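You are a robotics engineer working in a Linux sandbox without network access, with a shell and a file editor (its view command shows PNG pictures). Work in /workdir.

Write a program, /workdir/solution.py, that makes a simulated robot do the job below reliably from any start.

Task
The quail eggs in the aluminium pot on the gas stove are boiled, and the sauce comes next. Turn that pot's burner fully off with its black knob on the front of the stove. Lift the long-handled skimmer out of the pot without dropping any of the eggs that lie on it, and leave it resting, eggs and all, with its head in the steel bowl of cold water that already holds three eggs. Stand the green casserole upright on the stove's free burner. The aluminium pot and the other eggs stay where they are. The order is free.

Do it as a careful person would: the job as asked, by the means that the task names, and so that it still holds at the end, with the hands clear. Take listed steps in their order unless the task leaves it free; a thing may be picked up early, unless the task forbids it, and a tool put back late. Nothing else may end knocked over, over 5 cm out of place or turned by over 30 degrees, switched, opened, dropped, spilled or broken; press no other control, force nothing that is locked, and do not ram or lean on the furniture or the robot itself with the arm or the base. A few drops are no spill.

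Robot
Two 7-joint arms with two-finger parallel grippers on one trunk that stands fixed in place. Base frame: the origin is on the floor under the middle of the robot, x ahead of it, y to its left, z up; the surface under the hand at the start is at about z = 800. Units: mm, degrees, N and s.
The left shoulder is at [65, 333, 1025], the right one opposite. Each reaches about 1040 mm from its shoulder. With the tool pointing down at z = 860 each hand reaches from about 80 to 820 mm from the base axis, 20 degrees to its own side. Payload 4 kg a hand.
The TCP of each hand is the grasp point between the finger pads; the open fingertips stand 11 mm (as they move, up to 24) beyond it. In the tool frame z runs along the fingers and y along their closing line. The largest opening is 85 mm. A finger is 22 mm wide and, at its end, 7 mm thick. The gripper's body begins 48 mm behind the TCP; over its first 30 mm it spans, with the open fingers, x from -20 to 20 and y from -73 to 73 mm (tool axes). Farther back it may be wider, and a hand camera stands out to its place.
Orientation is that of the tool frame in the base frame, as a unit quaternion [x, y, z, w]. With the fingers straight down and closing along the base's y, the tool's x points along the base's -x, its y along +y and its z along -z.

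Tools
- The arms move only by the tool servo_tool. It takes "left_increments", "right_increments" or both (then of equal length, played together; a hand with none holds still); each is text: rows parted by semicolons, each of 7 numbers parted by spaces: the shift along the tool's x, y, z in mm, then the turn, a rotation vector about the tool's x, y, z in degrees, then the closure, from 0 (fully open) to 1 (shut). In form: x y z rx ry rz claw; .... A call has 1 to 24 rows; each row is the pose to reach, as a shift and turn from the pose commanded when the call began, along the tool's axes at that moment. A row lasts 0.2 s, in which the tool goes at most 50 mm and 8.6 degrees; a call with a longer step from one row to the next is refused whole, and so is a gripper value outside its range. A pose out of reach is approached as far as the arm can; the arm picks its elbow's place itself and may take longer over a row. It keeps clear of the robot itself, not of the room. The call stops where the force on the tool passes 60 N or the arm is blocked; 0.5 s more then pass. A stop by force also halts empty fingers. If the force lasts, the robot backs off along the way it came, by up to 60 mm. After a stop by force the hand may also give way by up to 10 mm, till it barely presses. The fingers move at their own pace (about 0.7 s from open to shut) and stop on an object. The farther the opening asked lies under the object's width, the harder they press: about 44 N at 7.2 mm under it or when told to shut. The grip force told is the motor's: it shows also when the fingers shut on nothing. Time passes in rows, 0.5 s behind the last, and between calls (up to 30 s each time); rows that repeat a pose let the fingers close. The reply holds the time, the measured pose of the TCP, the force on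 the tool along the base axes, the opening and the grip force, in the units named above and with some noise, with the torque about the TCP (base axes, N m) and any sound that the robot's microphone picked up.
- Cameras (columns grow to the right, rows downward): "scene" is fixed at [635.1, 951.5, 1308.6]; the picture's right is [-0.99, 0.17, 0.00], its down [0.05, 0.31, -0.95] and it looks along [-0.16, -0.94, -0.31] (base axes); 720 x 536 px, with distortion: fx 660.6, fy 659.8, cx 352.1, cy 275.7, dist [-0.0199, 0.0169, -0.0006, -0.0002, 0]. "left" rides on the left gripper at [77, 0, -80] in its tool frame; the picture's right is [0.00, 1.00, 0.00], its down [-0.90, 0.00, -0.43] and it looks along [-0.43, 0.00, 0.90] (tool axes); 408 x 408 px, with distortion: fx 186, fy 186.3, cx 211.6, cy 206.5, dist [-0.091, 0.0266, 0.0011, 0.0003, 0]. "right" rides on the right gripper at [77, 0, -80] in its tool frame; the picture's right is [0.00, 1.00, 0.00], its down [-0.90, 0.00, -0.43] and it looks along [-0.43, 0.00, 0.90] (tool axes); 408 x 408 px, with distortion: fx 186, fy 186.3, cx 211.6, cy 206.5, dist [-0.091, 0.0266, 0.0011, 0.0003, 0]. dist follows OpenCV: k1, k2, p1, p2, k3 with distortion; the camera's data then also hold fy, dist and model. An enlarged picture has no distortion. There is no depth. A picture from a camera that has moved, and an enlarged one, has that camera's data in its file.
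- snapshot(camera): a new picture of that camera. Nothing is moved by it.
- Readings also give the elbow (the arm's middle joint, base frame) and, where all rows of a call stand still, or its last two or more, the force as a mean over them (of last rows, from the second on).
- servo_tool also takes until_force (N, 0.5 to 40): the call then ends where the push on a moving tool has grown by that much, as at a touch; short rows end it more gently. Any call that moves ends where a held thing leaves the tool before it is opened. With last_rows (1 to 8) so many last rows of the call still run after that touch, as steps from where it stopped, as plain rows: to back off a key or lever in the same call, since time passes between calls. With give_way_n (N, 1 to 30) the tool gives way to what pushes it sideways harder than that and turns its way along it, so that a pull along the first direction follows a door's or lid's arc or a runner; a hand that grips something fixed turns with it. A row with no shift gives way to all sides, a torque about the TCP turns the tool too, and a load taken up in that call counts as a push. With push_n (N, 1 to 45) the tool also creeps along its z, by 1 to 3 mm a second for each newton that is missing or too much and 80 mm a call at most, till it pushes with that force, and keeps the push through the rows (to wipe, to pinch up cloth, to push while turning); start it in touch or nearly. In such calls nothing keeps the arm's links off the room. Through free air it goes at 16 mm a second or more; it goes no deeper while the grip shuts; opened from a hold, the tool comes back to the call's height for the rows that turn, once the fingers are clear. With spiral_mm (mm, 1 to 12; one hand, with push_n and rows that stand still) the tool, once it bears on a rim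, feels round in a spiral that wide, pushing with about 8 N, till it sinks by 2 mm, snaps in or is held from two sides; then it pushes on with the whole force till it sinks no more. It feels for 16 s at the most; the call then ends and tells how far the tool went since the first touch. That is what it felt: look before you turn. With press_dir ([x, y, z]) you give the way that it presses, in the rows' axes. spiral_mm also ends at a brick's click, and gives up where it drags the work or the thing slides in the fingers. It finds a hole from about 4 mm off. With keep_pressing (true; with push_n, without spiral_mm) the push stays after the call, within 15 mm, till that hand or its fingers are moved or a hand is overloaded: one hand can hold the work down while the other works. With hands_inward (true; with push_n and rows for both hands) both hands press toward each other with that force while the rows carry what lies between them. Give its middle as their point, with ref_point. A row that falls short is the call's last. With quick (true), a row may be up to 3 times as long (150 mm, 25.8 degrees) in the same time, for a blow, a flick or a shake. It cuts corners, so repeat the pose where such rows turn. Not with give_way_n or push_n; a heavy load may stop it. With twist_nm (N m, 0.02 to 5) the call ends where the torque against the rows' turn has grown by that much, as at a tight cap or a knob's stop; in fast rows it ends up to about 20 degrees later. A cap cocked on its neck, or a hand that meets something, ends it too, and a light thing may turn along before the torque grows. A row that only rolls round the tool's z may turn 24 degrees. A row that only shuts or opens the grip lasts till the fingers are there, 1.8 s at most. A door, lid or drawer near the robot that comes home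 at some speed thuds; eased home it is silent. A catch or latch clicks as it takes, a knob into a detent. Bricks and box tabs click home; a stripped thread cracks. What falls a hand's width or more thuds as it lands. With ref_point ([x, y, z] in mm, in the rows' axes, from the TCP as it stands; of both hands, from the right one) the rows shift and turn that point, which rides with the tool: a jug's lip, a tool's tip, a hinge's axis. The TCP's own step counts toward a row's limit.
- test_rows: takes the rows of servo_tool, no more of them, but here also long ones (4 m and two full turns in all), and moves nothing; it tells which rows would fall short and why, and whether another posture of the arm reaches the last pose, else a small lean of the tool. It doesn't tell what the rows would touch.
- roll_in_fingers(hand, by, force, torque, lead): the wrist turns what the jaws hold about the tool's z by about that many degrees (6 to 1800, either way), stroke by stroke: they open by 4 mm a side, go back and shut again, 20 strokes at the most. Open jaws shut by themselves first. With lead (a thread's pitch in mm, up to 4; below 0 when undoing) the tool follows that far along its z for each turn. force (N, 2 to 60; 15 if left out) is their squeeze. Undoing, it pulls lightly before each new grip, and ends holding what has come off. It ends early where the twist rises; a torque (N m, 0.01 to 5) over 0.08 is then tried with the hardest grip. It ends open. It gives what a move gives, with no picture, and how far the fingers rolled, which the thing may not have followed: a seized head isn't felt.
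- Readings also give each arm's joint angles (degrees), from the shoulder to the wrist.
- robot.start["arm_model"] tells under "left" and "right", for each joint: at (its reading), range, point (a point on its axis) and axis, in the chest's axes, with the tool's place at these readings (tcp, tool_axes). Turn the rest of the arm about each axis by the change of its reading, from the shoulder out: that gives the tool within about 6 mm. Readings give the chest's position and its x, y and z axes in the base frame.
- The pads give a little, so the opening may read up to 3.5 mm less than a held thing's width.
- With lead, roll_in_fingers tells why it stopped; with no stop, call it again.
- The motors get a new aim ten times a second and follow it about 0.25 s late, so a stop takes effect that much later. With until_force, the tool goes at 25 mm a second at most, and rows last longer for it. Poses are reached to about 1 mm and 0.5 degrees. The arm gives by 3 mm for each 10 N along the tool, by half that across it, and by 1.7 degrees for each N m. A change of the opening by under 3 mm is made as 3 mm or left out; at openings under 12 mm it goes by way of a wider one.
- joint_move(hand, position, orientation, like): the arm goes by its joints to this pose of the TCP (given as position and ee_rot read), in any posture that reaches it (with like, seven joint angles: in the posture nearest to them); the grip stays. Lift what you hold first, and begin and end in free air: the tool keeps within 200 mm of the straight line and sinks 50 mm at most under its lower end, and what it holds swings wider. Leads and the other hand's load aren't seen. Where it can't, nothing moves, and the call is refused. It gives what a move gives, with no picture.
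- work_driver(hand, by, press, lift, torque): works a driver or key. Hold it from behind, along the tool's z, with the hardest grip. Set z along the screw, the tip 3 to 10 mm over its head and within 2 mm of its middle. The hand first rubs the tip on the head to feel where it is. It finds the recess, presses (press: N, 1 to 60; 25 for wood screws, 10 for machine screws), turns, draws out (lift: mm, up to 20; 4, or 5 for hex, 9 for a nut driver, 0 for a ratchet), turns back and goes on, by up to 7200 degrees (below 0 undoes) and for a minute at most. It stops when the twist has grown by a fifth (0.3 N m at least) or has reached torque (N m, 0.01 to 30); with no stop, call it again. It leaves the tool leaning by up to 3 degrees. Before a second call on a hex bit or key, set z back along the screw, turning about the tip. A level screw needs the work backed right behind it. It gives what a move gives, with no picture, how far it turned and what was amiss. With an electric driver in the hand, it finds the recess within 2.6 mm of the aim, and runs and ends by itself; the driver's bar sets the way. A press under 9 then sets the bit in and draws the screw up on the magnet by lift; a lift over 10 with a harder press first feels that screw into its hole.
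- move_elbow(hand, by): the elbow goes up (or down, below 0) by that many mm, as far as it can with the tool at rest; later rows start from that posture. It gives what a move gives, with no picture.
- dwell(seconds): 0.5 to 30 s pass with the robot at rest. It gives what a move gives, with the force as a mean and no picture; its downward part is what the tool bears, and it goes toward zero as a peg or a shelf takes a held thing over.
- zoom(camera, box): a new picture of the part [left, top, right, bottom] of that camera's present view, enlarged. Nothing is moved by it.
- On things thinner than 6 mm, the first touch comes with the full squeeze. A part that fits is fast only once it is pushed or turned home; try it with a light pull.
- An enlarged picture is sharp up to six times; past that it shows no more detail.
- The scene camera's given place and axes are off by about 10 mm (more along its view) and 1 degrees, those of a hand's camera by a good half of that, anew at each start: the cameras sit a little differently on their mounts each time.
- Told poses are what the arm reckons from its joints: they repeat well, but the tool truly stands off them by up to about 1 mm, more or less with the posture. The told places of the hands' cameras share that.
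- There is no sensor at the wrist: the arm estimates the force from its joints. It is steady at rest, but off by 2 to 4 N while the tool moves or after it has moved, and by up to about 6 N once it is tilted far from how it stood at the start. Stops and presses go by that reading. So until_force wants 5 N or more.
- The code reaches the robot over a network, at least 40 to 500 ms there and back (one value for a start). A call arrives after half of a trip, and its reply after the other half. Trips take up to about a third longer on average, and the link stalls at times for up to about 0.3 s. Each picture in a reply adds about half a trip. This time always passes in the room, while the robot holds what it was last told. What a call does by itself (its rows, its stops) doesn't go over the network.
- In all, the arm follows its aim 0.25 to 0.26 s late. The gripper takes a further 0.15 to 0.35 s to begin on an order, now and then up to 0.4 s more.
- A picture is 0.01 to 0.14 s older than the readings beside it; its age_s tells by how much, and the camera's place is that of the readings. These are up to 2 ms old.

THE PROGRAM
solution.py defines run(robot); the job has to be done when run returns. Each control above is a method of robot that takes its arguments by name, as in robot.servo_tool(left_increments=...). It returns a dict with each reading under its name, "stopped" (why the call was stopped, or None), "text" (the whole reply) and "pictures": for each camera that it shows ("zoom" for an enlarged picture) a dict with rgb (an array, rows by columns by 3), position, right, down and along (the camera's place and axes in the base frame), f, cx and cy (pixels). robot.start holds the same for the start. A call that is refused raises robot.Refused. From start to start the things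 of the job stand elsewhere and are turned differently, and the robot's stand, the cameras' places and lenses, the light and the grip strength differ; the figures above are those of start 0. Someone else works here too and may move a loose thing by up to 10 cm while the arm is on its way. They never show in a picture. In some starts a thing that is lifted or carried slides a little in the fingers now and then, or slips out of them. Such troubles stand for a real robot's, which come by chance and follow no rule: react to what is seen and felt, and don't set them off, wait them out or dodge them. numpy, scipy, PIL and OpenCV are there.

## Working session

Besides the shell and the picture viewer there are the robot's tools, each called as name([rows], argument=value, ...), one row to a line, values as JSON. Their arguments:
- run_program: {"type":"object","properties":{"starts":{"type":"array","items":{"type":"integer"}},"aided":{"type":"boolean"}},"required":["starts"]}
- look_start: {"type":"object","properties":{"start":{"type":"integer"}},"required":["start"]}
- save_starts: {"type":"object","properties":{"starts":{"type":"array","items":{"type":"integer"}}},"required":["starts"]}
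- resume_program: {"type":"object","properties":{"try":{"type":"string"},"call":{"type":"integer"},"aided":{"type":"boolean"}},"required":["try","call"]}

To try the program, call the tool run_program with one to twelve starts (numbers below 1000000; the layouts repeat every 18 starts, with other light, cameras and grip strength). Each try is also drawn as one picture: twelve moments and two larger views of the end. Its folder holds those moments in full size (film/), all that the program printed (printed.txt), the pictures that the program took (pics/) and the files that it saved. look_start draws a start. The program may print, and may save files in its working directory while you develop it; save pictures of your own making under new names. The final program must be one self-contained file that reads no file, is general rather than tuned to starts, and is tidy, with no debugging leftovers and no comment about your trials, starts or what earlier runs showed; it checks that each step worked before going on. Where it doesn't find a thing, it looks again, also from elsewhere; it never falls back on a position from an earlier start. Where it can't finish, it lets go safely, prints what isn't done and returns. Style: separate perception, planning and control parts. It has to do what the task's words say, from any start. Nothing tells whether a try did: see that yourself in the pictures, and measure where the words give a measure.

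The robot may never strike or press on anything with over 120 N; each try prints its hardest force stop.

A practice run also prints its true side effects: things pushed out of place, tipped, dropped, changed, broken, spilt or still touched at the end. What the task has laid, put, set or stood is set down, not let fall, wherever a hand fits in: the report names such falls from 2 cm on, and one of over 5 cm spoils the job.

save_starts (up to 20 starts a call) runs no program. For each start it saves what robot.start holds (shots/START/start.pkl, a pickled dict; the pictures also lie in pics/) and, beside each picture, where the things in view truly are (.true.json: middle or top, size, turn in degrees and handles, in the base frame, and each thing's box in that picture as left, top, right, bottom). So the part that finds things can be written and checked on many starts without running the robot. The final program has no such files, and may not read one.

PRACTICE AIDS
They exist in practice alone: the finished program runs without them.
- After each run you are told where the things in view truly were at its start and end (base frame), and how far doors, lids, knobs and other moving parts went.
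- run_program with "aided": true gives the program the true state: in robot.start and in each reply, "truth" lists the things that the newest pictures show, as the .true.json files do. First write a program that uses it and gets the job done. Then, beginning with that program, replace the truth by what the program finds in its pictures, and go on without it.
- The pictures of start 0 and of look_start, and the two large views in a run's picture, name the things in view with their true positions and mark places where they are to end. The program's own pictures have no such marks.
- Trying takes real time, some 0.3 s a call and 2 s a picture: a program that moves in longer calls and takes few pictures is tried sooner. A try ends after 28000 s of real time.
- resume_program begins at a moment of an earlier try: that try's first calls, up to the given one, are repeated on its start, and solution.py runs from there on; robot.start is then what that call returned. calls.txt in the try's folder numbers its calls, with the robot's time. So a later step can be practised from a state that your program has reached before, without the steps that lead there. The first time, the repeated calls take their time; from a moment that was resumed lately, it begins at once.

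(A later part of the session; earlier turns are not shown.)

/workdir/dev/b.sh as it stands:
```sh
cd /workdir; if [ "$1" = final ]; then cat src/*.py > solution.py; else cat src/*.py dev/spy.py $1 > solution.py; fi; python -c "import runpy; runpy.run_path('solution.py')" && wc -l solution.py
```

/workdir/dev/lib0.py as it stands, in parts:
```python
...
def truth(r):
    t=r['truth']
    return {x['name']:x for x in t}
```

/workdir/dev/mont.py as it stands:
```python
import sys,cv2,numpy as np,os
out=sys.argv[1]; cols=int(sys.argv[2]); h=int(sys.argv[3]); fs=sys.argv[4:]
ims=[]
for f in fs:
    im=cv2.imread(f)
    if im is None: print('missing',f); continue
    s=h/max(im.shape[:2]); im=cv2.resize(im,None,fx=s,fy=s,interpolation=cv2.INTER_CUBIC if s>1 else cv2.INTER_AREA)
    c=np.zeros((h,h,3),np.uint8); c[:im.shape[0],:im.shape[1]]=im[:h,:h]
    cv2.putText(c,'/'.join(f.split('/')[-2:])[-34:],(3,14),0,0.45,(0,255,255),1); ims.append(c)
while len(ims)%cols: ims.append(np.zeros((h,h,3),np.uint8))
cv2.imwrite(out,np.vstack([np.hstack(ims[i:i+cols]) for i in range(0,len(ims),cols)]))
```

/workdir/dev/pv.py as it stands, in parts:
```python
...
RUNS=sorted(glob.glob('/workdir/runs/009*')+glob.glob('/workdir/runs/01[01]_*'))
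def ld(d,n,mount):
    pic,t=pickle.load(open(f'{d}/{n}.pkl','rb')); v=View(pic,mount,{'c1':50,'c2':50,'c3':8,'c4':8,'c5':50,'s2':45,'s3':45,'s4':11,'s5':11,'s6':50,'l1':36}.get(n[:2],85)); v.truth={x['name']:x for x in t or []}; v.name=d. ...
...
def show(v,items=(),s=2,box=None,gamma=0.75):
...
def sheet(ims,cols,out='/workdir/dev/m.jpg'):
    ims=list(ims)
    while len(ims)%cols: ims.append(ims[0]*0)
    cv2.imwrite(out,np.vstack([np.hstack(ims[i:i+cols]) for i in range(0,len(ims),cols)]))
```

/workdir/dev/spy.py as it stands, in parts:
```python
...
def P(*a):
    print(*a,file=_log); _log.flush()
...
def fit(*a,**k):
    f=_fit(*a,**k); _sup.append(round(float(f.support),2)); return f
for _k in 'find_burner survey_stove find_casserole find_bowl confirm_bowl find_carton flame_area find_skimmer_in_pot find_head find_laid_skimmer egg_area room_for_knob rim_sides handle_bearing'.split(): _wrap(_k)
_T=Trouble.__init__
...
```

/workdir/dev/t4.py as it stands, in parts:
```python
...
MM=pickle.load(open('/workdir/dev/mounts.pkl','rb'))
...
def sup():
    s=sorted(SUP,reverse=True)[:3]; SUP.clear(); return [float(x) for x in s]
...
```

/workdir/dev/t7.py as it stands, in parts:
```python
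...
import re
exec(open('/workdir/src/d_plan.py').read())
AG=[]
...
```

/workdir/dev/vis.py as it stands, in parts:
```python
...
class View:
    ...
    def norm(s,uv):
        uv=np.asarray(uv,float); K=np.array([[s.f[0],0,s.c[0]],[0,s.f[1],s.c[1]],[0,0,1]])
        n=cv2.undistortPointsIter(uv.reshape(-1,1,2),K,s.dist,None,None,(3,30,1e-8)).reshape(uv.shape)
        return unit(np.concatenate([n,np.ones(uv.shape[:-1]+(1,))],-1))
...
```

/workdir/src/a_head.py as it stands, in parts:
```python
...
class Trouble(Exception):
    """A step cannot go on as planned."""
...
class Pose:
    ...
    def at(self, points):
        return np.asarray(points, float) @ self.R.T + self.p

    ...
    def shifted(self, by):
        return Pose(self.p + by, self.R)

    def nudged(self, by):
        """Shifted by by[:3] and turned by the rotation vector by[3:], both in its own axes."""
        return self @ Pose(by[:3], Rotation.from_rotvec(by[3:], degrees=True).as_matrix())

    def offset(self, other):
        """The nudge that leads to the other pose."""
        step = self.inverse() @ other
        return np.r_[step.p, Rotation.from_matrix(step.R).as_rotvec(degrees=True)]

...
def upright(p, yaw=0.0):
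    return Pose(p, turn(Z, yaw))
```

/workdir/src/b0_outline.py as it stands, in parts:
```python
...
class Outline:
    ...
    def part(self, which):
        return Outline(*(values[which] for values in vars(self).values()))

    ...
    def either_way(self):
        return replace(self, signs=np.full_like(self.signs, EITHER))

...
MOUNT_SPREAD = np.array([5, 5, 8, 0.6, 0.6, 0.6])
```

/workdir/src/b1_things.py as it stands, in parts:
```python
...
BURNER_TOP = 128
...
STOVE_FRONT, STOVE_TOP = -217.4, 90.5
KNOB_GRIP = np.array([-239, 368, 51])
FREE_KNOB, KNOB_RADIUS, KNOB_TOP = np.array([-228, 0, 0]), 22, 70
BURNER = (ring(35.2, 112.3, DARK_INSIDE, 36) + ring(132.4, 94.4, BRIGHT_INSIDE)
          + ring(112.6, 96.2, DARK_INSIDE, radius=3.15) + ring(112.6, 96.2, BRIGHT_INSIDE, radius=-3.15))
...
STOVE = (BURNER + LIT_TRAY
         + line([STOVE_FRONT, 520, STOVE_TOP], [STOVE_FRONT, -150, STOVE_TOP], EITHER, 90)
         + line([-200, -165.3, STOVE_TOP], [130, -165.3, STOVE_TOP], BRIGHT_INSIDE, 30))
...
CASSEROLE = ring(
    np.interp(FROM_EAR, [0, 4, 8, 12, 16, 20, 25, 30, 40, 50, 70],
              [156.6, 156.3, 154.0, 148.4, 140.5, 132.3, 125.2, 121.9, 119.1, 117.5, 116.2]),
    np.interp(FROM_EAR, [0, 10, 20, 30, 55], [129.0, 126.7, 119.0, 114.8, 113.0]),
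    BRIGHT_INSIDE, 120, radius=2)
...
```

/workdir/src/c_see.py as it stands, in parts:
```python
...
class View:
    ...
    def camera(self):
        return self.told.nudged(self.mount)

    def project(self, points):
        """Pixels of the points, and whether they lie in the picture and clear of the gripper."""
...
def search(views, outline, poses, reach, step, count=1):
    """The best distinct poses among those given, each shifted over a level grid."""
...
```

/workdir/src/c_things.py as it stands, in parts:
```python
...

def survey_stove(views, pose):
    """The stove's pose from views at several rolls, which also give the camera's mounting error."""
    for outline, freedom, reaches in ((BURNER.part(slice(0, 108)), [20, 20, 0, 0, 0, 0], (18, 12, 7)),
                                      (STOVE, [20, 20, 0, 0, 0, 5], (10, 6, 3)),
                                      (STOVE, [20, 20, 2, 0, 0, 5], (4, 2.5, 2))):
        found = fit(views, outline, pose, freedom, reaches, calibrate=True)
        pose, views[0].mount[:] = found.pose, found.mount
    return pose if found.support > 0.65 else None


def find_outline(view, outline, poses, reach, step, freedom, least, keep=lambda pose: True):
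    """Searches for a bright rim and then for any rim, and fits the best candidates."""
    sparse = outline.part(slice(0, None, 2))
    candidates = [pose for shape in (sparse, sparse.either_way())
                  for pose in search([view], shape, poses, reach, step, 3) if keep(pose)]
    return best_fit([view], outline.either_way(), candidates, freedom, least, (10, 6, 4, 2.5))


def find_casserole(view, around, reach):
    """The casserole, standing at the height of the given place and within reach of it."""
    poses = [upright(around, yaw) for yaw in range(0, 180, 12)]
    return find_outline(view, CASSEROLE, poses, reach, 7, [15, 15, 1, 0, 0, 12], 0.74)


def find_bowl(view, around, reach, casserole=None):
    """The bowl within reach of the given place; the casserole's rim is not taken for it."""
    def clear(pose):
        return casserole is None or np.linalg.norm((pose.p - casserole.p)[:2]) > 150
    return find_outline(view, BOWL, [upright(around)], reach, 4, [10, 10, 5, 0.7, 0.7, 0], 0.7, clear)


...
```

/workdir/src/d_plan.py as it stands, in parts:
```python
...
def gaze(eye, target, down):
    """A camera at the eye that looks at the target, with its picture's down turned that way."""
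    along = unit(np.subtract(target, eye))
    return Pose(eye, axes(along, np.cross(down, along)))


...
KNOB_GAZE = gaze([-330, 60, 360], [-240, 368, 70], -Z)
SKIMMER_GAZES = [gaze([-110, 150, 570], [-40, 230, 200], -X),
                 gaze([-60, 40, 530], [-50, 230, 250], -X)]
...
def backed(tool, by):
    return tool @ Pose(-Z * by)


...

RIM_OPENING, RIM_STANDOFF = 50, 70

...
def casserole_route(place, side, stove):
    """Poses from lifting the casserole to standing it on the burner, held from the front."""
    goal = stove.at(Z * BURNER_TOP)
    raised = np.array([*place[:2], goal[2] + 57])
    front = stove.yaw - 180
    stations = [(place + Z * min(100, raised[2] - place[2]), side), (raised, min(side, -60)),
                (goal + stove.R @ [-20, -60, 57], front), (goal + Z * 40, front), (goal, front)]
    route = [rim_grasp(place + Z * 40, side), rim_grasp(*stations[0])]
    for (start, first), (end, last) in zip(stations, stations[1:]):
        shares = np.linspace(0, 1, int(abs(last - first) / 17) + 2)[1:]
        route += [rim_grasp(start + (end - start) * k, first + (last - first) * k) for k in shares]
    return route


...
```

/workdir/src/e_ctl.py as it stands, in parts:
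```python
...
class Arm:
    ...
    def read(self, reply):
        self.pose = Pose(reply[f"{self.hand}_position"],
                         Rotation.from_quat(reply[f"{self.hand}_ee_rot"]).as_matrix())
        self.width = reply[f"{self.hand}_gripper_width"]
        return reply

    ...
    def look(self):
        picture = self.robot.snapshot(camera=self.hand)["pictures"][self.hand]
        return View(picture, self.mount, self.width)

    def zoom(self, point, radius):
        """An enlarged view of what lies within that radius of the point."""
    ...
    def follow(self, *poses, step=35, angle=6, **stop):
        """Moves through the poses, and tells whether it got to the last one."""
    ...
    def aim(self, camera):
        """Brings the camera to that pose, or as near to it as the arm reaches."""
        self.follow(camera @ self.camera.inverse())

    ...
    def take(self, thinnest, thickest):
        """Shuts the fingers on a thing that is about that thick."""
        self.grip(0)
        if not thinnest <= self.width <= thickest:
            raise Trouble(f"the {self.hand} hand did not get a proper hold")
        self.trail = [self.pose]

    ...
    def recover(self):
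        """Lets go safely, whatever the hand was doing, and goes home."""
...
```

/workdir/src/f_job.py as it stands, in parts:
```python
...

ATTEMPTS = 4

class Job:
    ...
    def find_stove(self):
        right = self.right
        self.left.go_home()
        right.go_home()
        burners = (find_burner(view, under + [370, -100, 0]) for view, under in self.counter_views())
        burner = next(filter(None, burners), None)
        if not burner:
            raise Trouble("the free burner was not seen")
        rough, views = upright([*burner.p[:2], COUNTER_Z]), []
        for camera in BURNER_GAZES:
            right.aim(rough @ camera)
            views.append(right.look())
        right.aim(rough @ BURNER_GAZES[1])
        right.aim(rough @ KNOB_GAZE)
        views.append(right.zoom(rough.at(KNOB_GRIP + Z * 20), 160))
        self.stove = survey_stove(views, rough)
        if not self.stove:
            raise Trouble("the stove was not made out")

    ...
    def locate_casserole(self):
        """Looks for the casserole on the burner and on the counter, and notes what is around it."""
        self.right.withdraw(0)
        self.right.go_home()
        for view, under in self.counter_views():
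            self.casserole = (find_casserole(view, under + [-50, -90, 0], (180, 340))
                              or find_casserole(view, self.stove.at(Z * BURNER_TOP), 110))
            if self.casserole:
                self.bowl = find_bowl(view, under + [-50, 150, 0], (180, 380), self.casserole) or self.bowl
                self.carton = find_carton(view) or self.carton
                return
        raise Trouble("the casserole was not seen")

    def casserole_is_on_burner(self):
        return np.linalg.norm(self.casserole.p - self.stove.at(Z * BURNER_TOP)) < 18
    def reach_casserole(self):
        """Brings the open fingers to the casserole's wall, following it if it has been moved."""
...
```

View /workdir/dev/m.jpg

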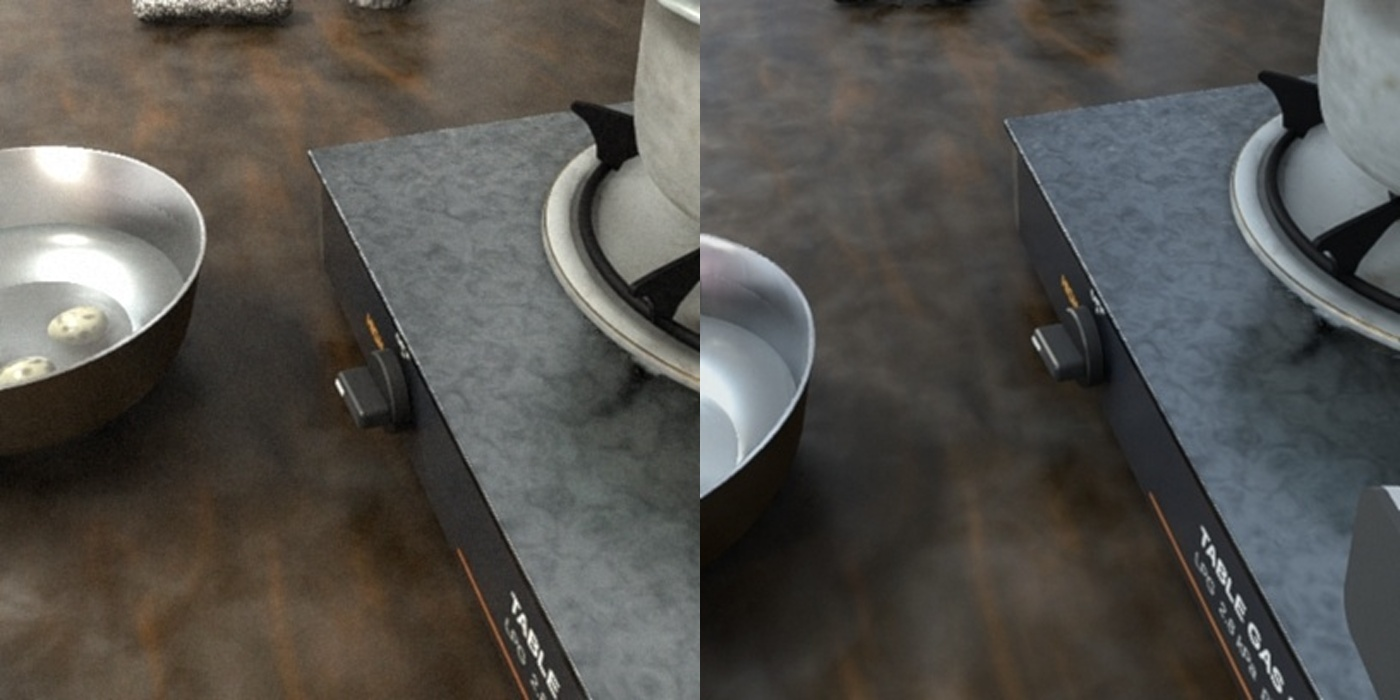

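```bash
cd /workdir; sed -i 's/KNOB_GRIP = np.array(\[-239, 368, 51\])/KNOB_GRIP = np.array([-241, 368, 51])/' src/b1_things.py; cat dev/pv.py; cat > dev/t8.py <<'EOF'
__name__='x'; exec(open('/workdir/dev/t4.py').read())
import re
def sets():
  for d in sorted(glob.glob('/workdir/runs/01[5-9]_*')+glob.glob('/workdir/runs/02*')):
    L=open(d+'/dbg.txt').read().split('\n')
    tr=[l for l in L if '# right burner' in l]
    tr=np.array(eval(tr[0].split('burner')[1])[0]) if tr else None
    for i in [k for k,l in enumerate(L) if '> survey_stove' in l]:
        ns=[int(l.split()[0]) for l in L[:i] if ' zoom ' in l or ' snapshot ' in l][-4:]
        b=np.array(eval(re.search(r'P\((\[.*?\])',[l for l in L[:i] if 'find_burner' in l][-1]).group(1)))
        yield d,ns,b,tr
if __name__=='x' and len(sys.argv)==1:
 for d,ns,b,tr in sets():
    m=np.zeros(6); V=[ld(d,'p%03d'%n,m) for n in ns]
    for v in V: v.mount=m; v.opening=85
    rough=upright([*b[:2],800]); per=[]
    for v in V[:3]:
        c=search([v],BURNER,[rough],45,3)[0]; per.append((c.p-tr)[:2])
    s=survey_stove(V,rough)
    print(d[-7:],(b-tr)[:2],*per,s and (s.p-tr)[:2],sup()[0],m)
EOF
python dev/t8.py
```

```text
import sys,glob,pickle,os,time
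for f in sorted(glob.glob('/workdir/src/[abc]*.py')): exec(compile(open(f).read(),f,'exec'))
np.set_printoptions(precision=1,suppress=True,linewidth=170)
RUNS=sorted(glob.glob('/workdir/runs/009*')+glob.glob('/workdir/runs/01[01]_*'))
def ld(d,n,mount):
    pic,t=pickle.load(open(f'{d}/{n}.pkl','rb')); v=View(pic,mount,{'c1':50,'c2':50,'c3':8,'c4':8,'c5':50,'s2':45,'s3':45,'s4':11,'s5':11,'s6':50,'l1':36}.get(n[:2],85)); v.truth={x['name']:x for x in t or []}; v.name=d.split('/')[-1]+'/'+n; return v
def T0(d): return {x['name']:x for x in pickle.load(open(d+'/log.pkl','rb'))[0][2]['truth']}
def show(v,items=(),s=2,box=None,gamma=0.75):
    l,t,r,b=box or (0,0,*v.light.shape[::-1])
    im=(255*(v.rgb[:,:,::-1]/255)**gamma).astype(np.uint8)
    im=cv2.warpAffine(im,np.array([[s,0,-l*s],[0,s,-t*s]],float),(int((r-l)*s),int((b-t)*s)),flags=cv2.INTER_CUBIC)
    for k,(o,p) in enumerate(items):
        uv,ok=v.project(silhouette(o,p,v.camera.p)[0])
        for q,g in zip((uv-[l,t])*s,ok):
            if np.abs(q).max()<5000: cv2.circle(im,(int(q[0]*16),int(q[1]*16)),20,[(0,0,255),(0,255,0),(255,0,255),(255,255,0)][k%4] if g else (255,0,0),-1,cv2.LINE_AA,4)
    cv2.putText(im,v.name,(3,14),0,0.5,(0,255,255),1)
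    return im
def sheet(ims,cols,out='/workdir/dev/m.jpg'):
    ims=list(ims)
    while len(ims)%cols: ims.append(ims[0]*0)
    cv2.imwrite(out,np.vstack([np.hstack(ims[i:i+cols]) for i in range(0,len(ims),cols)]))
start16 [0.1 0.6] [3.1 0.6] [-5.9  0.6] [-8.9  0.6] [-1.1  0.5] 0.97 [ -0.8  -0.1 -14.1   0.2   0.2   0.3]
_start3 [-0.8 -1.1] [ 5.2 -4.1] [-0.8 -4.1] [-3.8  1.9] [ 0.4 -1. ] 0.98 [ 2.5 -3.7  6.6  0.1 -0.1  0.4]
_start5 [-6.8  1.8] [-0.8  1.8] [2.2 1.8] [ 2.2 -1.2] [0.9 0.3] 0.97 [-1.5  1.2  1.6 -0.1 -0.1 -0.3]
start36 [-3.7 -0.5] [ 2.3 -0.5] [-0.7 -3.5] [-0.7 -0.5] [-0.3 -0.4] 0.97 [-0.   1.7 -3.   0.5 -0.1 -0.1]
start37 [-7.4 -1.9] [ 1.6 -1.9] [-4.4 -1.9] [-4.4  1.1] [-2.  -0.6] 0.97 [ 0.   0.8  2.1  0.4  0.2 -0. ]
start38 [-13.1  -1.3] [-10.1   1.7] [1.9 1.7] [-1.1 -1.3] [-0.8 -2.5] 0.91 [ 1.  -1.  12.1 -0.8 -0.5 -0.3]
start40 [-5.6  0.1] [-2.6 -2.9] [-2.6  0.1] [0.4 0.1] [-1.3 -0.4] 0.98 [ 2.   4.  -4.6  0.5 -0.1  0.4]
start42 [-12.   -1.7] [-9.   1.3] [-3.   4.3] [ 6.  -1.7] [-1.  -0.3] 0.97 [-3.   5.1 -5.5 -0.3  0.4 -0.1]
start43 [-6.2  3.9] [-3.2  3.9] [2.8 0.9] [ 2.8 -5.1] [ 0.1 -1.2] 0.98 [-2.7  5.  -3.1  0.4 -0.1  0.2]
start44 [-5.9 10.2] [-2.9 10.2] [9.1 1.2] [ 3.1 -7.8] [1.7 1.2] 0.9 [-6.5  4.3 -1.   0.3 -0.3 -0.1]
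start45 [-3.2  3. ] [2.8 6. ] [2.8 0. ] [-3.2  0. ] [-1.6  2.7] 0.97 [ 0.1 -1.1 -2.2  0.1 -0.4 -0.6]
start46 [-3.7 -2. ] [ 2.3 -2. ] [-0.7 -2. ] [-3.7  1. ] [-0.4  0.3] 0.97 [ 2.6 -1.5 -2.1  0.2 -0.2 -0.4]
start47 [2.7 6.5] [8.7 6.5] [ 5.7 -5.5] [-6.3 -2.5] [0.4 1.2] 0.97 [-4.4 -5.5 -1.8 -0.  -0.1 -0.1]
start48 [-6.7  8. ] [-3.7  8. ] [8.3 2. ] [  2.3 -10. ] [ 0.1 -1. ] 0.9 [-5.   2.7 -2.7 -0.1 -0.5 -0.6]
start49 [-10.7  -3.8] [-10.7  -0.8] [-1.7  5.2] [ 7.3 -0.8] [-0.7 -1.6] 0.97 [-0.8  5.3 -2.6 -0.4  0.2 -0.3]
start39 [-4.2  5.2] [1.8 5.2] [ 7.8 -3.8] [-4.2 -9.8] [-0.9 -1.8] 0.95 [-6.3  0.3  5.4  0.6 -0.   0.1]
start41 [-4.6 -3.6] [-1.6 -6.6] [-7.6  2.4] [-1.6  5.4] [-1.1  0.5] 0.98 [ 4.4 -0.7  3.4 -0.1  0.3  0.6]
start50 [-3.4  3.8] [2.6 0.8] [ 2.6 -2.2] [-3.4 -5.2] [-1.5 -1.5] 0.97 [-0.6 -0.8  4.   0.3 -0.4  0.4]
start51 [-8.1 -2. ] [-5.1 -2. ] [-2.1  4. ] [6.9 1. ] [ 1.  -0.8] 0.97 [ 0.8  6.8  0.3  0.4  0.2 -0.1]
start52 [-1.7  5.1] [4.3 5.1] [ 4.3 -0.9] [-1.7 -3.9] [0.5 0. ] 0.98 [-1.2 -0.9  4.   0.2 -0.3  0.2]
start53 [-6.8 -1.1] [-3.8 -1.1] [-0.8  1.9] [5.2 1.9] [-0.  -0.3] 0.97 [ 0.7  4.9 -1.7  0.2  0.   0. ]
start14 [-7.9 -8.5] [-7.9 -8.5] [-10.9   6.5] [7.1 9.5] [-0.5  0.2] 0.91 [ 2.4  7.  -6.2 -0.1  0.9  0.5]
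start14 [-10.4  -8.9] [-7.4 -8.9] [-10.4   6.1] [7.6 9.1] None 0.47 [ -3.3   1.3 -10.3  -0.1   0.7   1.3]
start14 [-10.8  -9.8] [-13.8 -12.8] [-10.8   5.2] [7.2 8.2] [0.3 0. ] 0.91 [ 2.9  6.8 -4.8 -0.1  0.8  0.5]
_start3 [-0.6 -1.2] [ 5.4 -4.2] [-0.6 -4.2] [-3.6  1.8] [ 1.4 -0.7] 0.98 [ 2.8 -3.8  8.6  0.1 -0.1  0.4]
_start9 [-7.3  4.2] [-4.3  4.2] [4.7 4.2] [ 4.7 -1.8] [0.8 0.8] 0.92 [-0.9  4.8  4.1  0.2 -0.3  0. ]
```

```bash
cd /workdir; cat > dev/t9.py <<'EOF'
import sys; sys.argv.append('x'); exec(open('/workdir/dev/t8.py').read())
old=survey_stove
def new(views, rough):
    seen = [pose.p for view in views[:3] for pose in search([view], BURNER.part(slice(0,None,2)), [rough], 48, 4)]
    pose = upright(np.mean(seen, 0))
    for outline, freedom, reaches in ((BURNER.part(slice(0, 108)), [20, 20, 0, 0, 0, 0], (24, 16, 11, 7)),
                                      (STOVE, [20, 20, 0, 0, 0, 5], (10, 6, 3)),
                                      (STOVE, [20, 20, 2, 0, 0, 5], (4, 2.5, 2))):
        found = fit(views, outline, pose, freedom, reaches, calibrate=True)
        pose, views[0].mount[:] = found.pose, found.mount
    return pose if found.support > 0.8 else None
def new2(views, rough):
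    mount = views[0].mount
    mount[:] = 0
    seen = [(view, view.project(pose.p + Z * 100)[0]) for view in views[:3]
            for pose in search([view], BURNER.part(slice(0,None,2)), [rough], 48, 4)]
    def residuals(values):
        mount[:2] = values[2:]
        return np.concatenate([view.project(np.r_[values[:2], rough.p[2] + 100])[0] - pixel for view, pixel in seen])
    values = least_squares(residuals, np.r_[rough.p[:2], 0, 0]).x
    pose, mount[:2] = upright([*values[:2], rough.p[2]]), values[2:]
    for outline, freedom, reaches in ((BURNER.part(slice(0, 108)), [20, 20, 0, 0, 0, 0], (12, 7)),
                                      (STOVE, [20, 20, 0, 0, 0, 5], (10, 6, 3)),
                                      (STOVE, [20, 20, 2, 0, 0, 5], (4, 2.5, 2))):
        found = fit(views, outline, pose, freedom, reaches, calibrate=True)
        pose, views[0].mount[:] = found.pose, found.mount
    return pose if found.support > 0.8 else None
rng=np.random.default_rng(0); res={k:[] for k in('old','new','new2')}
for d,ns,b,tr in sets():
    m=np.zeros(6); V=[ld(d,'p%03d'%n,m) for n in ns]
    for v in V: v.mount=m; v.opening=85
    T=[v.told for v in V]; base=None
    for k in range(4):
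        e=rng.normal(size=6)*MOUNT_SPREAD*(k>0)*1.1
        for v,t in zip(V,T): v.told=t.nudged(e)
        m[:]=0; rough=search([V[0]],BURNER,[upright([*b[:2],800])],45,5)[0]
        for name in res:
            m[:]=0; s=globals()[name](V,rough); SUP.clear()
            res[name].append(99 if s is None else np.linalg.norm((s.p-tr)[:2]))
for k,r in res.items():
    r=np.array(r); print(k,(r>50).sum(),len(r),np.sort(r[r<50])[-5:],r[r<50].mean(), r[::4].max())
EOF
python dev/t9.py
```

```text
old 30 104 [2.5 2.6 2.6 2.6 3.2] 1.2601838508811687 99.0
new 6 104 [2.6 2.6 3.1 3.1 3.2] 1.2811677433824653 3.148177711187709
new2 2 104 [2.6 3.1 3.1 3.2 3.2] 1.2986644600779789 3.1475252013386696
```

```bash
cd /workdir; python - <<'EOF'
s=open('dev/t9.py').read()
a=s.index('def new2'); b=s.index('rng=')
f=s[a:b]
s=s[:b]+f.replace('new2','v3').replace('(10, 6, 3)','(16, 10, 6, 3)')+f.replace('new2','v4').replace('(12, 7)','(14, 9, 6, 4)')+s[b:].replace("('old','new','new2')","('new2','v3','v4')").replace('range(4)','range(6)').replace('[::4]','[::6]')
open('dev/t9b.py','w').write(s)
EOF
python dev/t9b.py
```

```text
new2 0 156 [3.1 3.2 3.2 3.2 3.2] 1.2933842868034091 3.1475252013386696
v3 0 156 [3.2 3.2 3.2 3.2 3.2] 1.2937911408300207 3.151433407137401
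v4 0 156 [3.1 3.2 3.2 3.2 3.2] 1.2934272532006066 3.1480618796130826
```

```bash
cd /workdir; grep -v "TEXT" runs/018_start9/dbg.txt | sed -n '/FAULT off/,$p' | grep -E "^ +>|TROUB|FAULT|snapshot|zoom|STOP|# green" | head -24 | cut -c1-200; n=$(sed -n '/middle of the burner/,$p' runs/018_start9/dbg.txt | grep snapshot | head -3 | cut -d' ' -f1); fs=""; for k in $n; do fs="$fs runs/018_start9/$(printf p%03d.jpg $k)"; done; python dev/mont.py dev/m.jpg 3 460 $fs
```

```text
FAULT off
      # green casserole [[756.0, -148.0, 1001.0], 114.0, 6]
63 servo r t 121.6 [643.0, -137.4, 1059.7] F [2.7, -1.0, -3.2] w 4.3 41 J [54, 30, 52, 81, -24, 53, -91] 6 STOP stopped in row 4 (right hand): the force on the tool changed by as much as was asked; th
      # green casserole [[755.0, -143.0, 999.0], 115.0, 5]
64 servo r t 123.1 [642.9, -137.1, 1058.7] F [0.5, -1.6, -7.0] w 4.3 42 J [55, 29, 52, 82, -24, 51, -90] 6 STOP stopped in row 3 (right hand): the force on the tool changed by as much as was asked; th
      # green casserole [[755.0, -143.0, 999.0], 116.0, 5]
65 servo r t 124.6 [642.7, -137.7, 1057.8] F [1.3, -2.7, -4.8] w 4.3 42 J [55, 29, 52, 83, -24, 51, -90] 6 STOP stopped in row 3 (right hand): the force on the tool changed by as much as was asked; th
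      # green casserole [[756.0, -143.0, 998.0], 116.0, 5]
      # green casserole [[753.0, -144.0, 995.0], 114.0, 1]
      # green casserole [[752.0, -144.0, 993.0], 114.0, 0]
70 snapshot {'camera': 'right'}
   > find_casserole P([751.8, -142.5, 928.1] y114 t0) [0.89, 0.89, 0.46] 1.3s
!! TROUBLE the casserole does not stand on the middle of the burner
84 snapshot {'camera': 'right'}
   > find_casserole None [0.52, 0.52, 0.43] 5.6s
   > find_casserole None [0.52, 0.46, 0.4] 1.3s
86 snapshot {'camera': 'right'}
   > find_casserole None [0.51, 0.48, 0.44] 5.5s
   > find_casserole None [0.48, 0.46, 0.42] 1.3s
88 snapshot {'camera': 'right'}
   > find_casserole None [0.46, 0.45, 0.42] 5.8s
   > find_casserole None [0.5, 0.5, 0.25] 1.2s
!! TROUBLE the casserole was not seen
102 snapshot {'camera': 'right'}
```

View /workdir/dev/m.jpg

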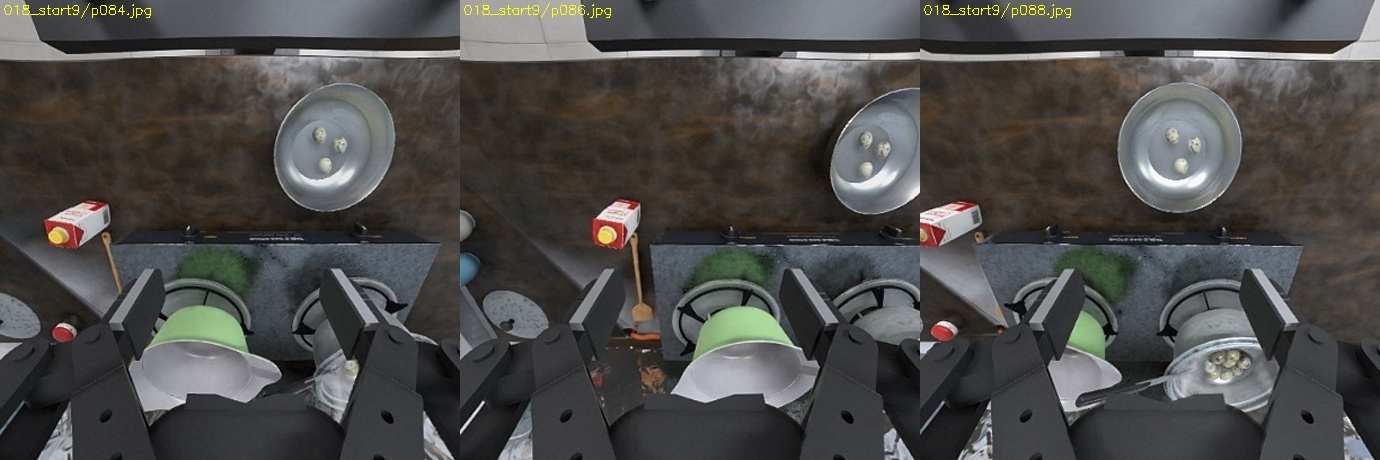

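```bash
cd /workdir; cat > dev/t10.py <<'EOF'
__name__='x'; exec(open('/workdir/dev/t4.py').read())
ims=[]
for d in RUNS:
    m=MM[d]; out=[d[-7:]]
    for n in('c3','c4'):
        if not os.path.exists(f'{d}/{n}.pkl'): continue
        v=ld(d,n,m); t=v.truth.get('green casserole')
        if not t: out+=['no truth']; continue
        p=upright(np.array(t['centre'])-[0,0,65],t['yaw'])
        f=fit([v],CASSEROLE.either_way(),p,[8,8,8,6,6,6],(10,6,4,2.5))
        out+=[n,t['tilt'],round(f.support,2),p.offset(f.pose),int(v.project(p.at(CASSEROLE.points))[1].sum())]
        if len(ims)<6: ims.append(show(v,[(CASSEROLE,f.pose)],1.1))
    print(*out)
sheet(ims,3)
EOF
python dev/t10.py
```

```text
_start0 c3 6 0.54 [-0.5  3.9 -8.1 -1.   1.7  0.2] 24 c4 6 0.46 [-5.   1.2 -4.7 -0.8  4.3  0.4] 24
_start1 c3 7 0.33 [-0.7 -0.3  2.6  4.4  0.1  0.6] 23 c4 6 0.27 [ 0.3 -0.6  2.9  2.5  0.6  0.2] 21
_start2 c3 7 0.4 [ 4.   4.4  8.5 -1.7  0.7 -1.2] 57 c4 7 0.56 [-4.1  1.9  3.5 -5.3  4.4 -1.6] 58
_start3 c3 8 0.42 [-2.6  3.3 -2.5 -3.1  1.7 -0.8] 40
start10 c3 8 0.64 [-6.1  9.3 -3.4  4.3  0.1  6.8] 61 c4 8 0.52 [-5.7  2.1 -4.1  0.   1.8 -4.5] 61
_start5 c3 7 0.29 [ 1.8  3.  -1.7 -6.   7.8  3.3] 51 c4 8 0.45 [ 0.1  4.3 -5.2 -1.9  2.9  5. ] 53
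_start6 c3 6 0.56 [ 3.4 -2.9 -7.1  0.5 -0.9  0.8] 32 c4 6 0.42 [2.2 1.3 4.4 3.1 0.8 1. ] 31
_start7 c3 8 0.36 [-0.5  3.3 -5.1  0.6  3.6  4.1] 51 c4 8 0.46 [16.3  6.  -4.6 -3.8  1.   7.2] 51
_start8 c3 2 0.5 [-0.5 -0.2  0.4 -1.3  0.5  0.3] 27 c4 0 0.54 [-4.3  0.7 -0.2  1.  -0.1 -0.3] 30
_start9 c3 7 0.35 [-4.5  3.5 -6.8  0.   0.7  0.7] 24 c4 7 0.46 [-8.   1.1 -5.5 -0.7  2.1  1. ] 25
start11 c3 4 0.62 [ 0.6 -0.6  1.2  2.7  0.2  0.8] 34 c4 5 0.46 [ 2.8  0.1  4.2  2.6  0.3 -1.1] 31
start12 c3 8 0.46 [-0.3  3.6  7.8 -3.5  2.  -0.8] 44 c4 8 0.44 [-12.1  -3.8  -4.6   1.4  -1.1   3.6] 46
start13 c3 7 0.52 [-0.9  3.5 -7.9 -1.8  1.8  1.5] 26 c4 7 0.52 [-9.6  1.7 -5.3 -0.7  2.8 -0.2] 26
start14 c3 2 0.69 [ 0.3 -0.8  0.2  1.2 -0.2 -0.2] 35 c4 1 0.62 [ 2.   0.2  2.  -1.6  0.6 -0.2] 38
start15 c3 7 0.48 [-14.6   2.9   5.5  -4.4   6.1   0.7] 61 c4 8 0.37 [-3.9 -4.9 -1.6  0.  -2.8  1.8] 61
start16 c3 8 0.33 [-2.7 -0.8 -4.5  5.1 -3.2 -3.7] 62 c4 8 0.52 [-6.7 -3.3 -8.3  6.5 -4.5 -0.9] 63
start17 c3 7 0.44 [-0.1 -1.7  1.9  4.8 -1.3 -0.8] 38 c4 8 0.29 [ 3.1  2.7 -2.4 -0.8  0.8  0.7] 39
start18 c3 8 0.25 [ 3.1  2.3  4.2 -5.3  4.8  4. ] 52 c4 8 0.4 [10.9  0.1 -3.6  0.2 -0.1  2. ] 53
start21 c3 7 0.27 [ 3.9 -1.1  1.   1.6  0.2  0.8] 38 c4 8 0.42 [ 0.1  3.9 -3.3 -4.8  5.2  2.9] 38
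start22 c3 9 0.27 [-2.3  0.1  3.3 -2.9  5.4  1.1] 56 c4 10 0.51 [ 1.4  4.1 -4.1 -2.8  1.4  0.3] 58
```

View /workdir/dev/m.jpg

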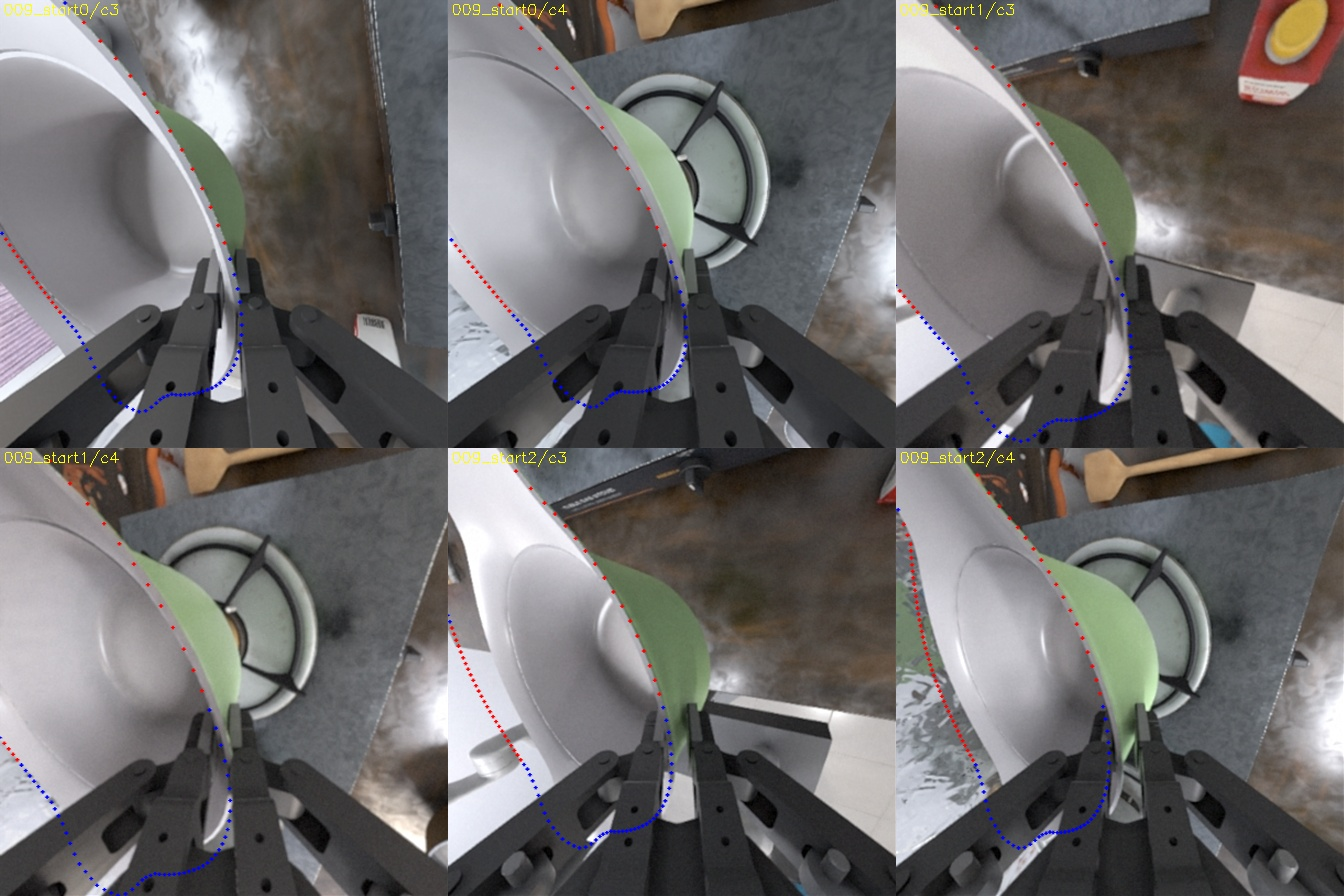

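```bash
cd /workdir; cat > dev/t11.py <<'EOF'
import glob,re,sys,numpy as np
for d in sorted(sum([glob.glob('/workdir/runs/'+g) for g in (sys.argv[1:] or ['01[4567]_*'])],[])):
    L=open(d+'/dbg.txt').read().split('\n'); out=[]; p=None; last=None
    for l in L:
        m=re.match(r'\d+ servo r t [\d.]+ (\[.*?\]) F .*? w ([\d.]+) (\d+)',l)
        if m: p=np.array(eval(m.group(1))); w=float(m.group(2)); g=int(m.group(3))
        m=re.match(r' +# (green casserole|skimmer) (.*)',l)
        if m and p is not None and g>10:
            t=eval(m.group(2)); r=np.array(t[0])-p
            if np.hypot(*r[:2])<200:
                if last!=m.group(1): out.append('|'+m.group(1)[0].upper()); last=m.group(1)
                out.append('%d,%d,t%d'%(round(np.hypot(*r[:2])),round(r[2]),t[2])+(',w%.0f'%w if last[0]=='g' else ''))
    print(d[-7:],*out)
EOF
python dev/t11.py
```

```text
start11 |S 143,-59,t1 144,-55,t1 144,-56,t0 144,-56,t0 143,-56,t0 143,-58,t0 144,-57,t0 144,-57,t0 149,-41,t6 152,-27,t12
start16 |G 106,-30,t1,w7 102,-47,t9,w11 101,-49,t10,w11 102,-48,t9,w11 108,-33,t0,w7 |S 143,-59,t1 143,-56,t1 144,-56,t0 143,-58,t0 143,-57,t0 143,-58,t0 148,-41,t6 151,-27,t12
_start3 |G 107,-30,t2,w6 103,-47,t8,w11 103,-48,t9,w11 102,-49,t9,w10 103,-48,t9,w10 107,-33,t0,w7 |S 150,-64,t1 152,-59,t1 151,-60,t1 152,-60,t1 151,-61,t0 151,-60,t0 151,-60,t0 151,-61,t0 158,-42,t7 160,-29,t12
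_start5 |G 107,-29,t1,w6 103,-46,t9,w11 101,-49,t10,w11 103,-48,t9,w11 108,-32,t0,w7 |S 141,-60,t1 143,-54,t1 142,-56,t0 141,-57,t0 142,-57,t0 142,-57,t0 142,-56,t0 148,-40,t6 150,-26,t12
start36 |G 106,-28,t0,w7 102,-44,t8,w12 101,-46,t9,w12 102,-46,t9,w12 101,-47,t10,w12 106,-30,t0,w7 |S 153,-65,t2 153,-63,t1 154,-60,t1 153,-62,t1 154,-63,t1 154,-62,t1 154,-63,t1 160,-45,t6 164,-28,t12
start37 |G 107,-28,t2,w5 108,-22,t5,w5 107,-26,t4,w5 109,-24,t4,w5 108,-24,t4,w5 |S 145,-58,t1 146,-55,t1 145,-57,t0 145,-58,t0 145,-57,t1 145,-58,t0 145,-57,t0 150,-41,t6 154,-26,t12
start38 |G 107,-27,t2,w6 103,-46,t9,w11 103,-46,t9,w11 102,-47,t9,w11 107,-31,t0,w7 |S 143,-59,t1 144,-55,t1 144,-55,t0 144,-57,t0 144,-58,t0 144,-56,t0 144,-56,t0 149,-40,t6 152,-27,t11
start40 |G 107,-24,t4,w6 109,-18,t6,w6 108,-21,t5,w6 108,-21,t5,w6 107,-20,t5,w6 107,-21,t5,w6 |S 150,-62,t1 152,-59,t1 152,-58,t1 151,-61,t1 152,-61,t0 152,-60,t0 151,-60,t0 157,-42,t7 161,-27,t12
start42 |G 106,-25,t2,w8 108,-21,t5,w8 108,-24,t3,w8 107,-23,t4,w8 108,-22,t4,w8 |S 151,-64,t1 151,-62,t0 153,-59,t1 154,-59,t1 152,-62,t1 152,-62,t1 152,-61,t0 158,-43,t7 162,-28,t12
start43 |G 106,-29,t2,w8 102,-49,t10,w13 102,-50,t10,w12 102,-50,t10,w12 102,-50,t10,w12 107,-33,t0,w8 |S 143,-59,t1 145,-54,t1 144,-56,t1 143,-56,t0 143,-58,t0 143,-58,t0 144,-58,t1 149,-40,t7 152,-26,t12
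start44 |G 108,-23,t4,w6 108,-19,t6,w6 107,-21,t5,w6 108,-20,t6,w6 107,-19,t6,w6 |S 139,-58,t1 141,-53,t1 140,-54,t1 142,-55,t0 141,-55,t0 141,-56,t0 141,-56,t0 146,-38,t7 149,-24,t12
start45 |G 106,-28,t2,w7 101,-49,t10,w12 100,-50,t11,w12 103,-50,t10,w12 109,-33,t0,w8 |S 142,-60,t1 143,-56,t1 143,-56,t0 142,-57,t0 142,-57,t0 142,-58,t0 143,-58,t0 148,-42,t6 151,-27,t12
start46 |G 106,-27,t2,w6 108,-18,t6,w6 108,-21,t5,w6 108,-20,t6,w6 107,-19,t6,w6 |S 142,-60,t1 144,-56,t1 143,-57,t0 143,-56,t0 143,-56,t0 143,-56,t0 149,-41,t7 152,-26,t12
start47 |G 106,-28,t1,w7 102,-47,t9,w12 102,-49,t10,w12 101,-48,t10,w12 102,-49,t10,w12 105,-39,t4,w9 107,-33,t0,w7 |S 142,-58,t1 143,-55,t1 142,-56,t0 143,-56,t0 142,-56,t0 142,-57,t0 141,-58,t0 142,-57,t0 147,-40,t6 151,-26,t12
start48 |G 107,-28,t1,w7 105,-34,t3,w10 103,-47,t9,w11 102,-48,t9,w11 107,-32,t1,w7 |S 143,-61,t1 144,-55,t1 144,-57,t0 144,-59,t0 143,-58,t0 143,-58,t0 143,-58,t0 144,-56,t0 149,-40,t7 152,-25,t12
start49 |G 106,-26,t2,w7 106,-36,t3,w10 102,-47,t10,w12 102,-48,t10,w12 102,-48,t10,w12 107,-31,t1,w7 |S 141,-59,t1 144,-54,t1 143,-56,t0 143,-55,t0 142,-56,t0 143,-56,t0 142,-57,t0 142,-56,t0 148,-40,t7 151,-26,t12
start39 |G 106,-30,t1,w6 103,-47,t9,w11 103,-48,t9,w11 102,-49,t10,w11 102,-50,t10,w11 107,-34,t0,w7 |S 143,-61,t1 145,-56,t1 145,-57,t1 145,-57,t0 144,-58,t0 144,-58,t0 144,-56,t0 150,-41,t7 152,-34,t9
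start41 |G 106,-30,t0,w7 102,-48,t10,w12 101,-50,t11,w12 102,-51,t10,w11 102,-53,t11,w12 107,-35,t0,w7 |S 143,-60,t1 144,-56,t1 144,-57,t0 143,-59,t1 144,-58,t0 143,-58,t1 149,-42,t6 151,-34,t9
start50 |G 106,-30,t0,w7 103,-46,t9,w11 102,-49,t10,w11 102,-48,t9,w11 107,-32,t0,w7 |S 153,-64,t2 154,-60,t1 154,-60,t1 153,-62,t1 153,-62,t1 153,-62,t1 153,-61,t1 159,-43,t6 162,-37,t9
start51 |G 107,-28,t2,w8 102,-48,t9,w12 103,-50,t10,w12 102,-50,t10,w12 107,-33,t0,w8 |S 143,-60,t1 144,-56,t1 143,-57,t0 143,-58,t0 143,-58,t0 143,-57,t0 143,-57,t0 149,-41,t7 150,-33,t9
start52 |G 107,-29,t1,w7 102,-48,t9,w11 101,-50,t10,w11 101,-50,t10,w11 102,-49,t10,w11 107,-33,t0,w7 |S 142,-60,t1 143,-55,t1 143,-56,t0 142,-57,t0 144,-58,t0 143,-57,t0 143,-58,t0 143,-57,t0 148,-41,t6 150,-34,t9
start53 |G 107,-30,t1,w6 108,-27,t3,w6 107,-33,t0,w7 106,-36,t2,w8 106,-38,t3,w8 108,-32,t1,w7 |S 142,-60,t1 144,-54,t1 143,-57,t0 142,-58,t1 143,-57,t0 143,-57,t0 148,-41,t6 150,-33,t10
```

```bash
cd /workdir; python - <<'EOF'
def sub(f,a,b):
    s=open(f).read(); assert s.count(a)==1,(f,a,s.count(a)); open(f,'w').write(s.replace(a,b))
s=open('src/c_things.py').read()
a=s.index('def survey_stove'); b=s.index('def find_outline')
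s=s[:a]+'''def triangulate_burner(views, rough):
    """The stove's place from views at several rolls; sets the sideways error of their camera."""
    mount, plate = views[0].mount, Z * 100
    mount[:] = 0
    seen = [(view, view.project(pose.p + plate)[0]) for view in views
            for pose in search([view], BURNER.part(slice(0, None, 2)), [rough], 48, 4)]

    def residuals(values):
        mount[:2] = values[2:]
        middle = np.r_[values[:2], rough.p[2]] + plate
        return np.ravel([view.project(middle)[0] - pixel for view, pixel in seen])

    values = least_squares(residuals, np.r_[rough.p[:2], 0, 0]).x
    mount[:2] = values[2:]
    return upright([*values[:2], rough.p[2]])


def survey_stove(burner_views, knob_view, rough):
    """The stove's pose, or None; sets the mounting error of the camera that took the views."""
    pose, views = triangulate_burner(burner_views, rough), [*burner_views, knob_view]
    for outline, freedom, reaches in ((BURNER.part(slice(0, 108)), [20, 20, 0, 0, 0, 0], (14, 9, 6)),
                                      (STOVE, [20, 20, 0, 0, 0, 5], (14, 9, 6, 3)),
                                      (STOVE, [20, 20, 2, 0, 0, 5], (4, 2.5, 2))):
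        found = fit(views, outline, pose, freedom, reaches, calibrate=True)
        pose, knob_view.mount[:] = found.pose, found.mount
    return pose if found.support > 0.7 else None


'''+s[b:]
a=s.index('def find_bowl')
s=s[:a]+'''def wall_swing(view):
    """How far aside of the fingers the held casserole's green wall shows, as an angle of view."""
    red, green, blue = np.moveaxis(cv2.GaussianBlur(view.rgb, (0, 0), 1) + 10, -1, 0)
    wall = ((green > 1.1 * red) & (green > 1.25 * blue)).astype(np.uint8)
    count, labels, stats, _ = cv2.connectedComponentsWithStats(wall)
    if count < 2:
        return None
    rows, columns = np.nonzero(labels == 1 + stats[1:, cv2.CC_STAT_AREA].argmax())
    rays = view.rays(np.c_[columns, rows]) @ view.camera.R
    return float(np.degrees(np.arcsin(np.percentile(rays[:, 0], 98))))


'''+s[a:]
open('src/c_things.py','w').write(s)
sub('src/f_job.py','''        views.append(right.zoom(rough.at(KNOB_GRIP + Z * 20), 160))
        self.stove = survey_stove(views, rough)
''','''        self.stove = survey_stove(views, right.zoom(rough.at(KNOB_GRIP + Z * 20), 160), rough)
''')
sub('src/f_job.py','''            self.casserole = (find_casserole(view, under + [-50, -90, 0], (180, 340))
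                              or find_casserole(view, self.stove.at(Z * BURNER_TOP), 110))
''','''            self.casserole = find_casserole(view, under + [-50, -90, 0], (180, 340))
''')
sub('src/f_job.py','''                return
        raise Trouble("the casserole was not seen")
''','''                return
        self.right.aim(self.stove @ CASSEROLE_GAZE)
        self.casserole = find_casserole(self.right.look(), self.stove.at(Z * BURNER_TOP), 110)
        if not self.casserole:
            raise Trouble("the casserole was not seen")
''')
sub('src/d_plan.py','''SKIMMER_GAZES =''','''CASSEROLE_GAZE = gaze([-270, 0, 530], [0, 0, 220], X)
SKIMMER_GAZES =''')
sub('src/d_plan.py','''    raised = np.array([*place[:2], goal[2] + 57])
''','''    raised = np.array([*place[:2], goal[2] + CARRY_HEIGHT])
''')
sub('src/d_plan.py','[-20, -60, 57]','[-20, -60, CARRY_HEIGHT]')
sub('src/d_plan.py','RIM_OPENING, RIM_STANDOFF = 50, 70','RIM_OPENING, RIM_STANDOFF, CARRY_HEIGHT = 50, 70, 78')
sub('dev/spy.py','egg_area room','egg_area wall_swing room')
sub('src/f_job.py','ATTEMPTS = 4','ATTEMPTS = 5')
EOF
cat > dev/faultC.py <<'EOF'

# ---- data on shallow holds
def _mc(self):
    right=self.right
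    for shallow in (0,7,14,21):
        self.locate_casserole()
        side=self.reach_casserole()
        right.follow(backed(right.pose,shallow),step=3)
        right.take(2,16); P('SHALLOW',shallow)
        wall_swing(right.look())
        base=right.pose
        right.follow(base.shifted(Z*40),step=6); wall_swing(right.look())
        right.follow(base.shifted(Z*100),step=12); wall_swing(right.look())
        right.recover()
Job.move_casserole=_mc
Job.move_skimmer=lambda s:None
Job.turn_burner_off=lambda s:None
EOF
sh dev/b.sh dev/faultC.py
```

```text
1152 solution.py
```

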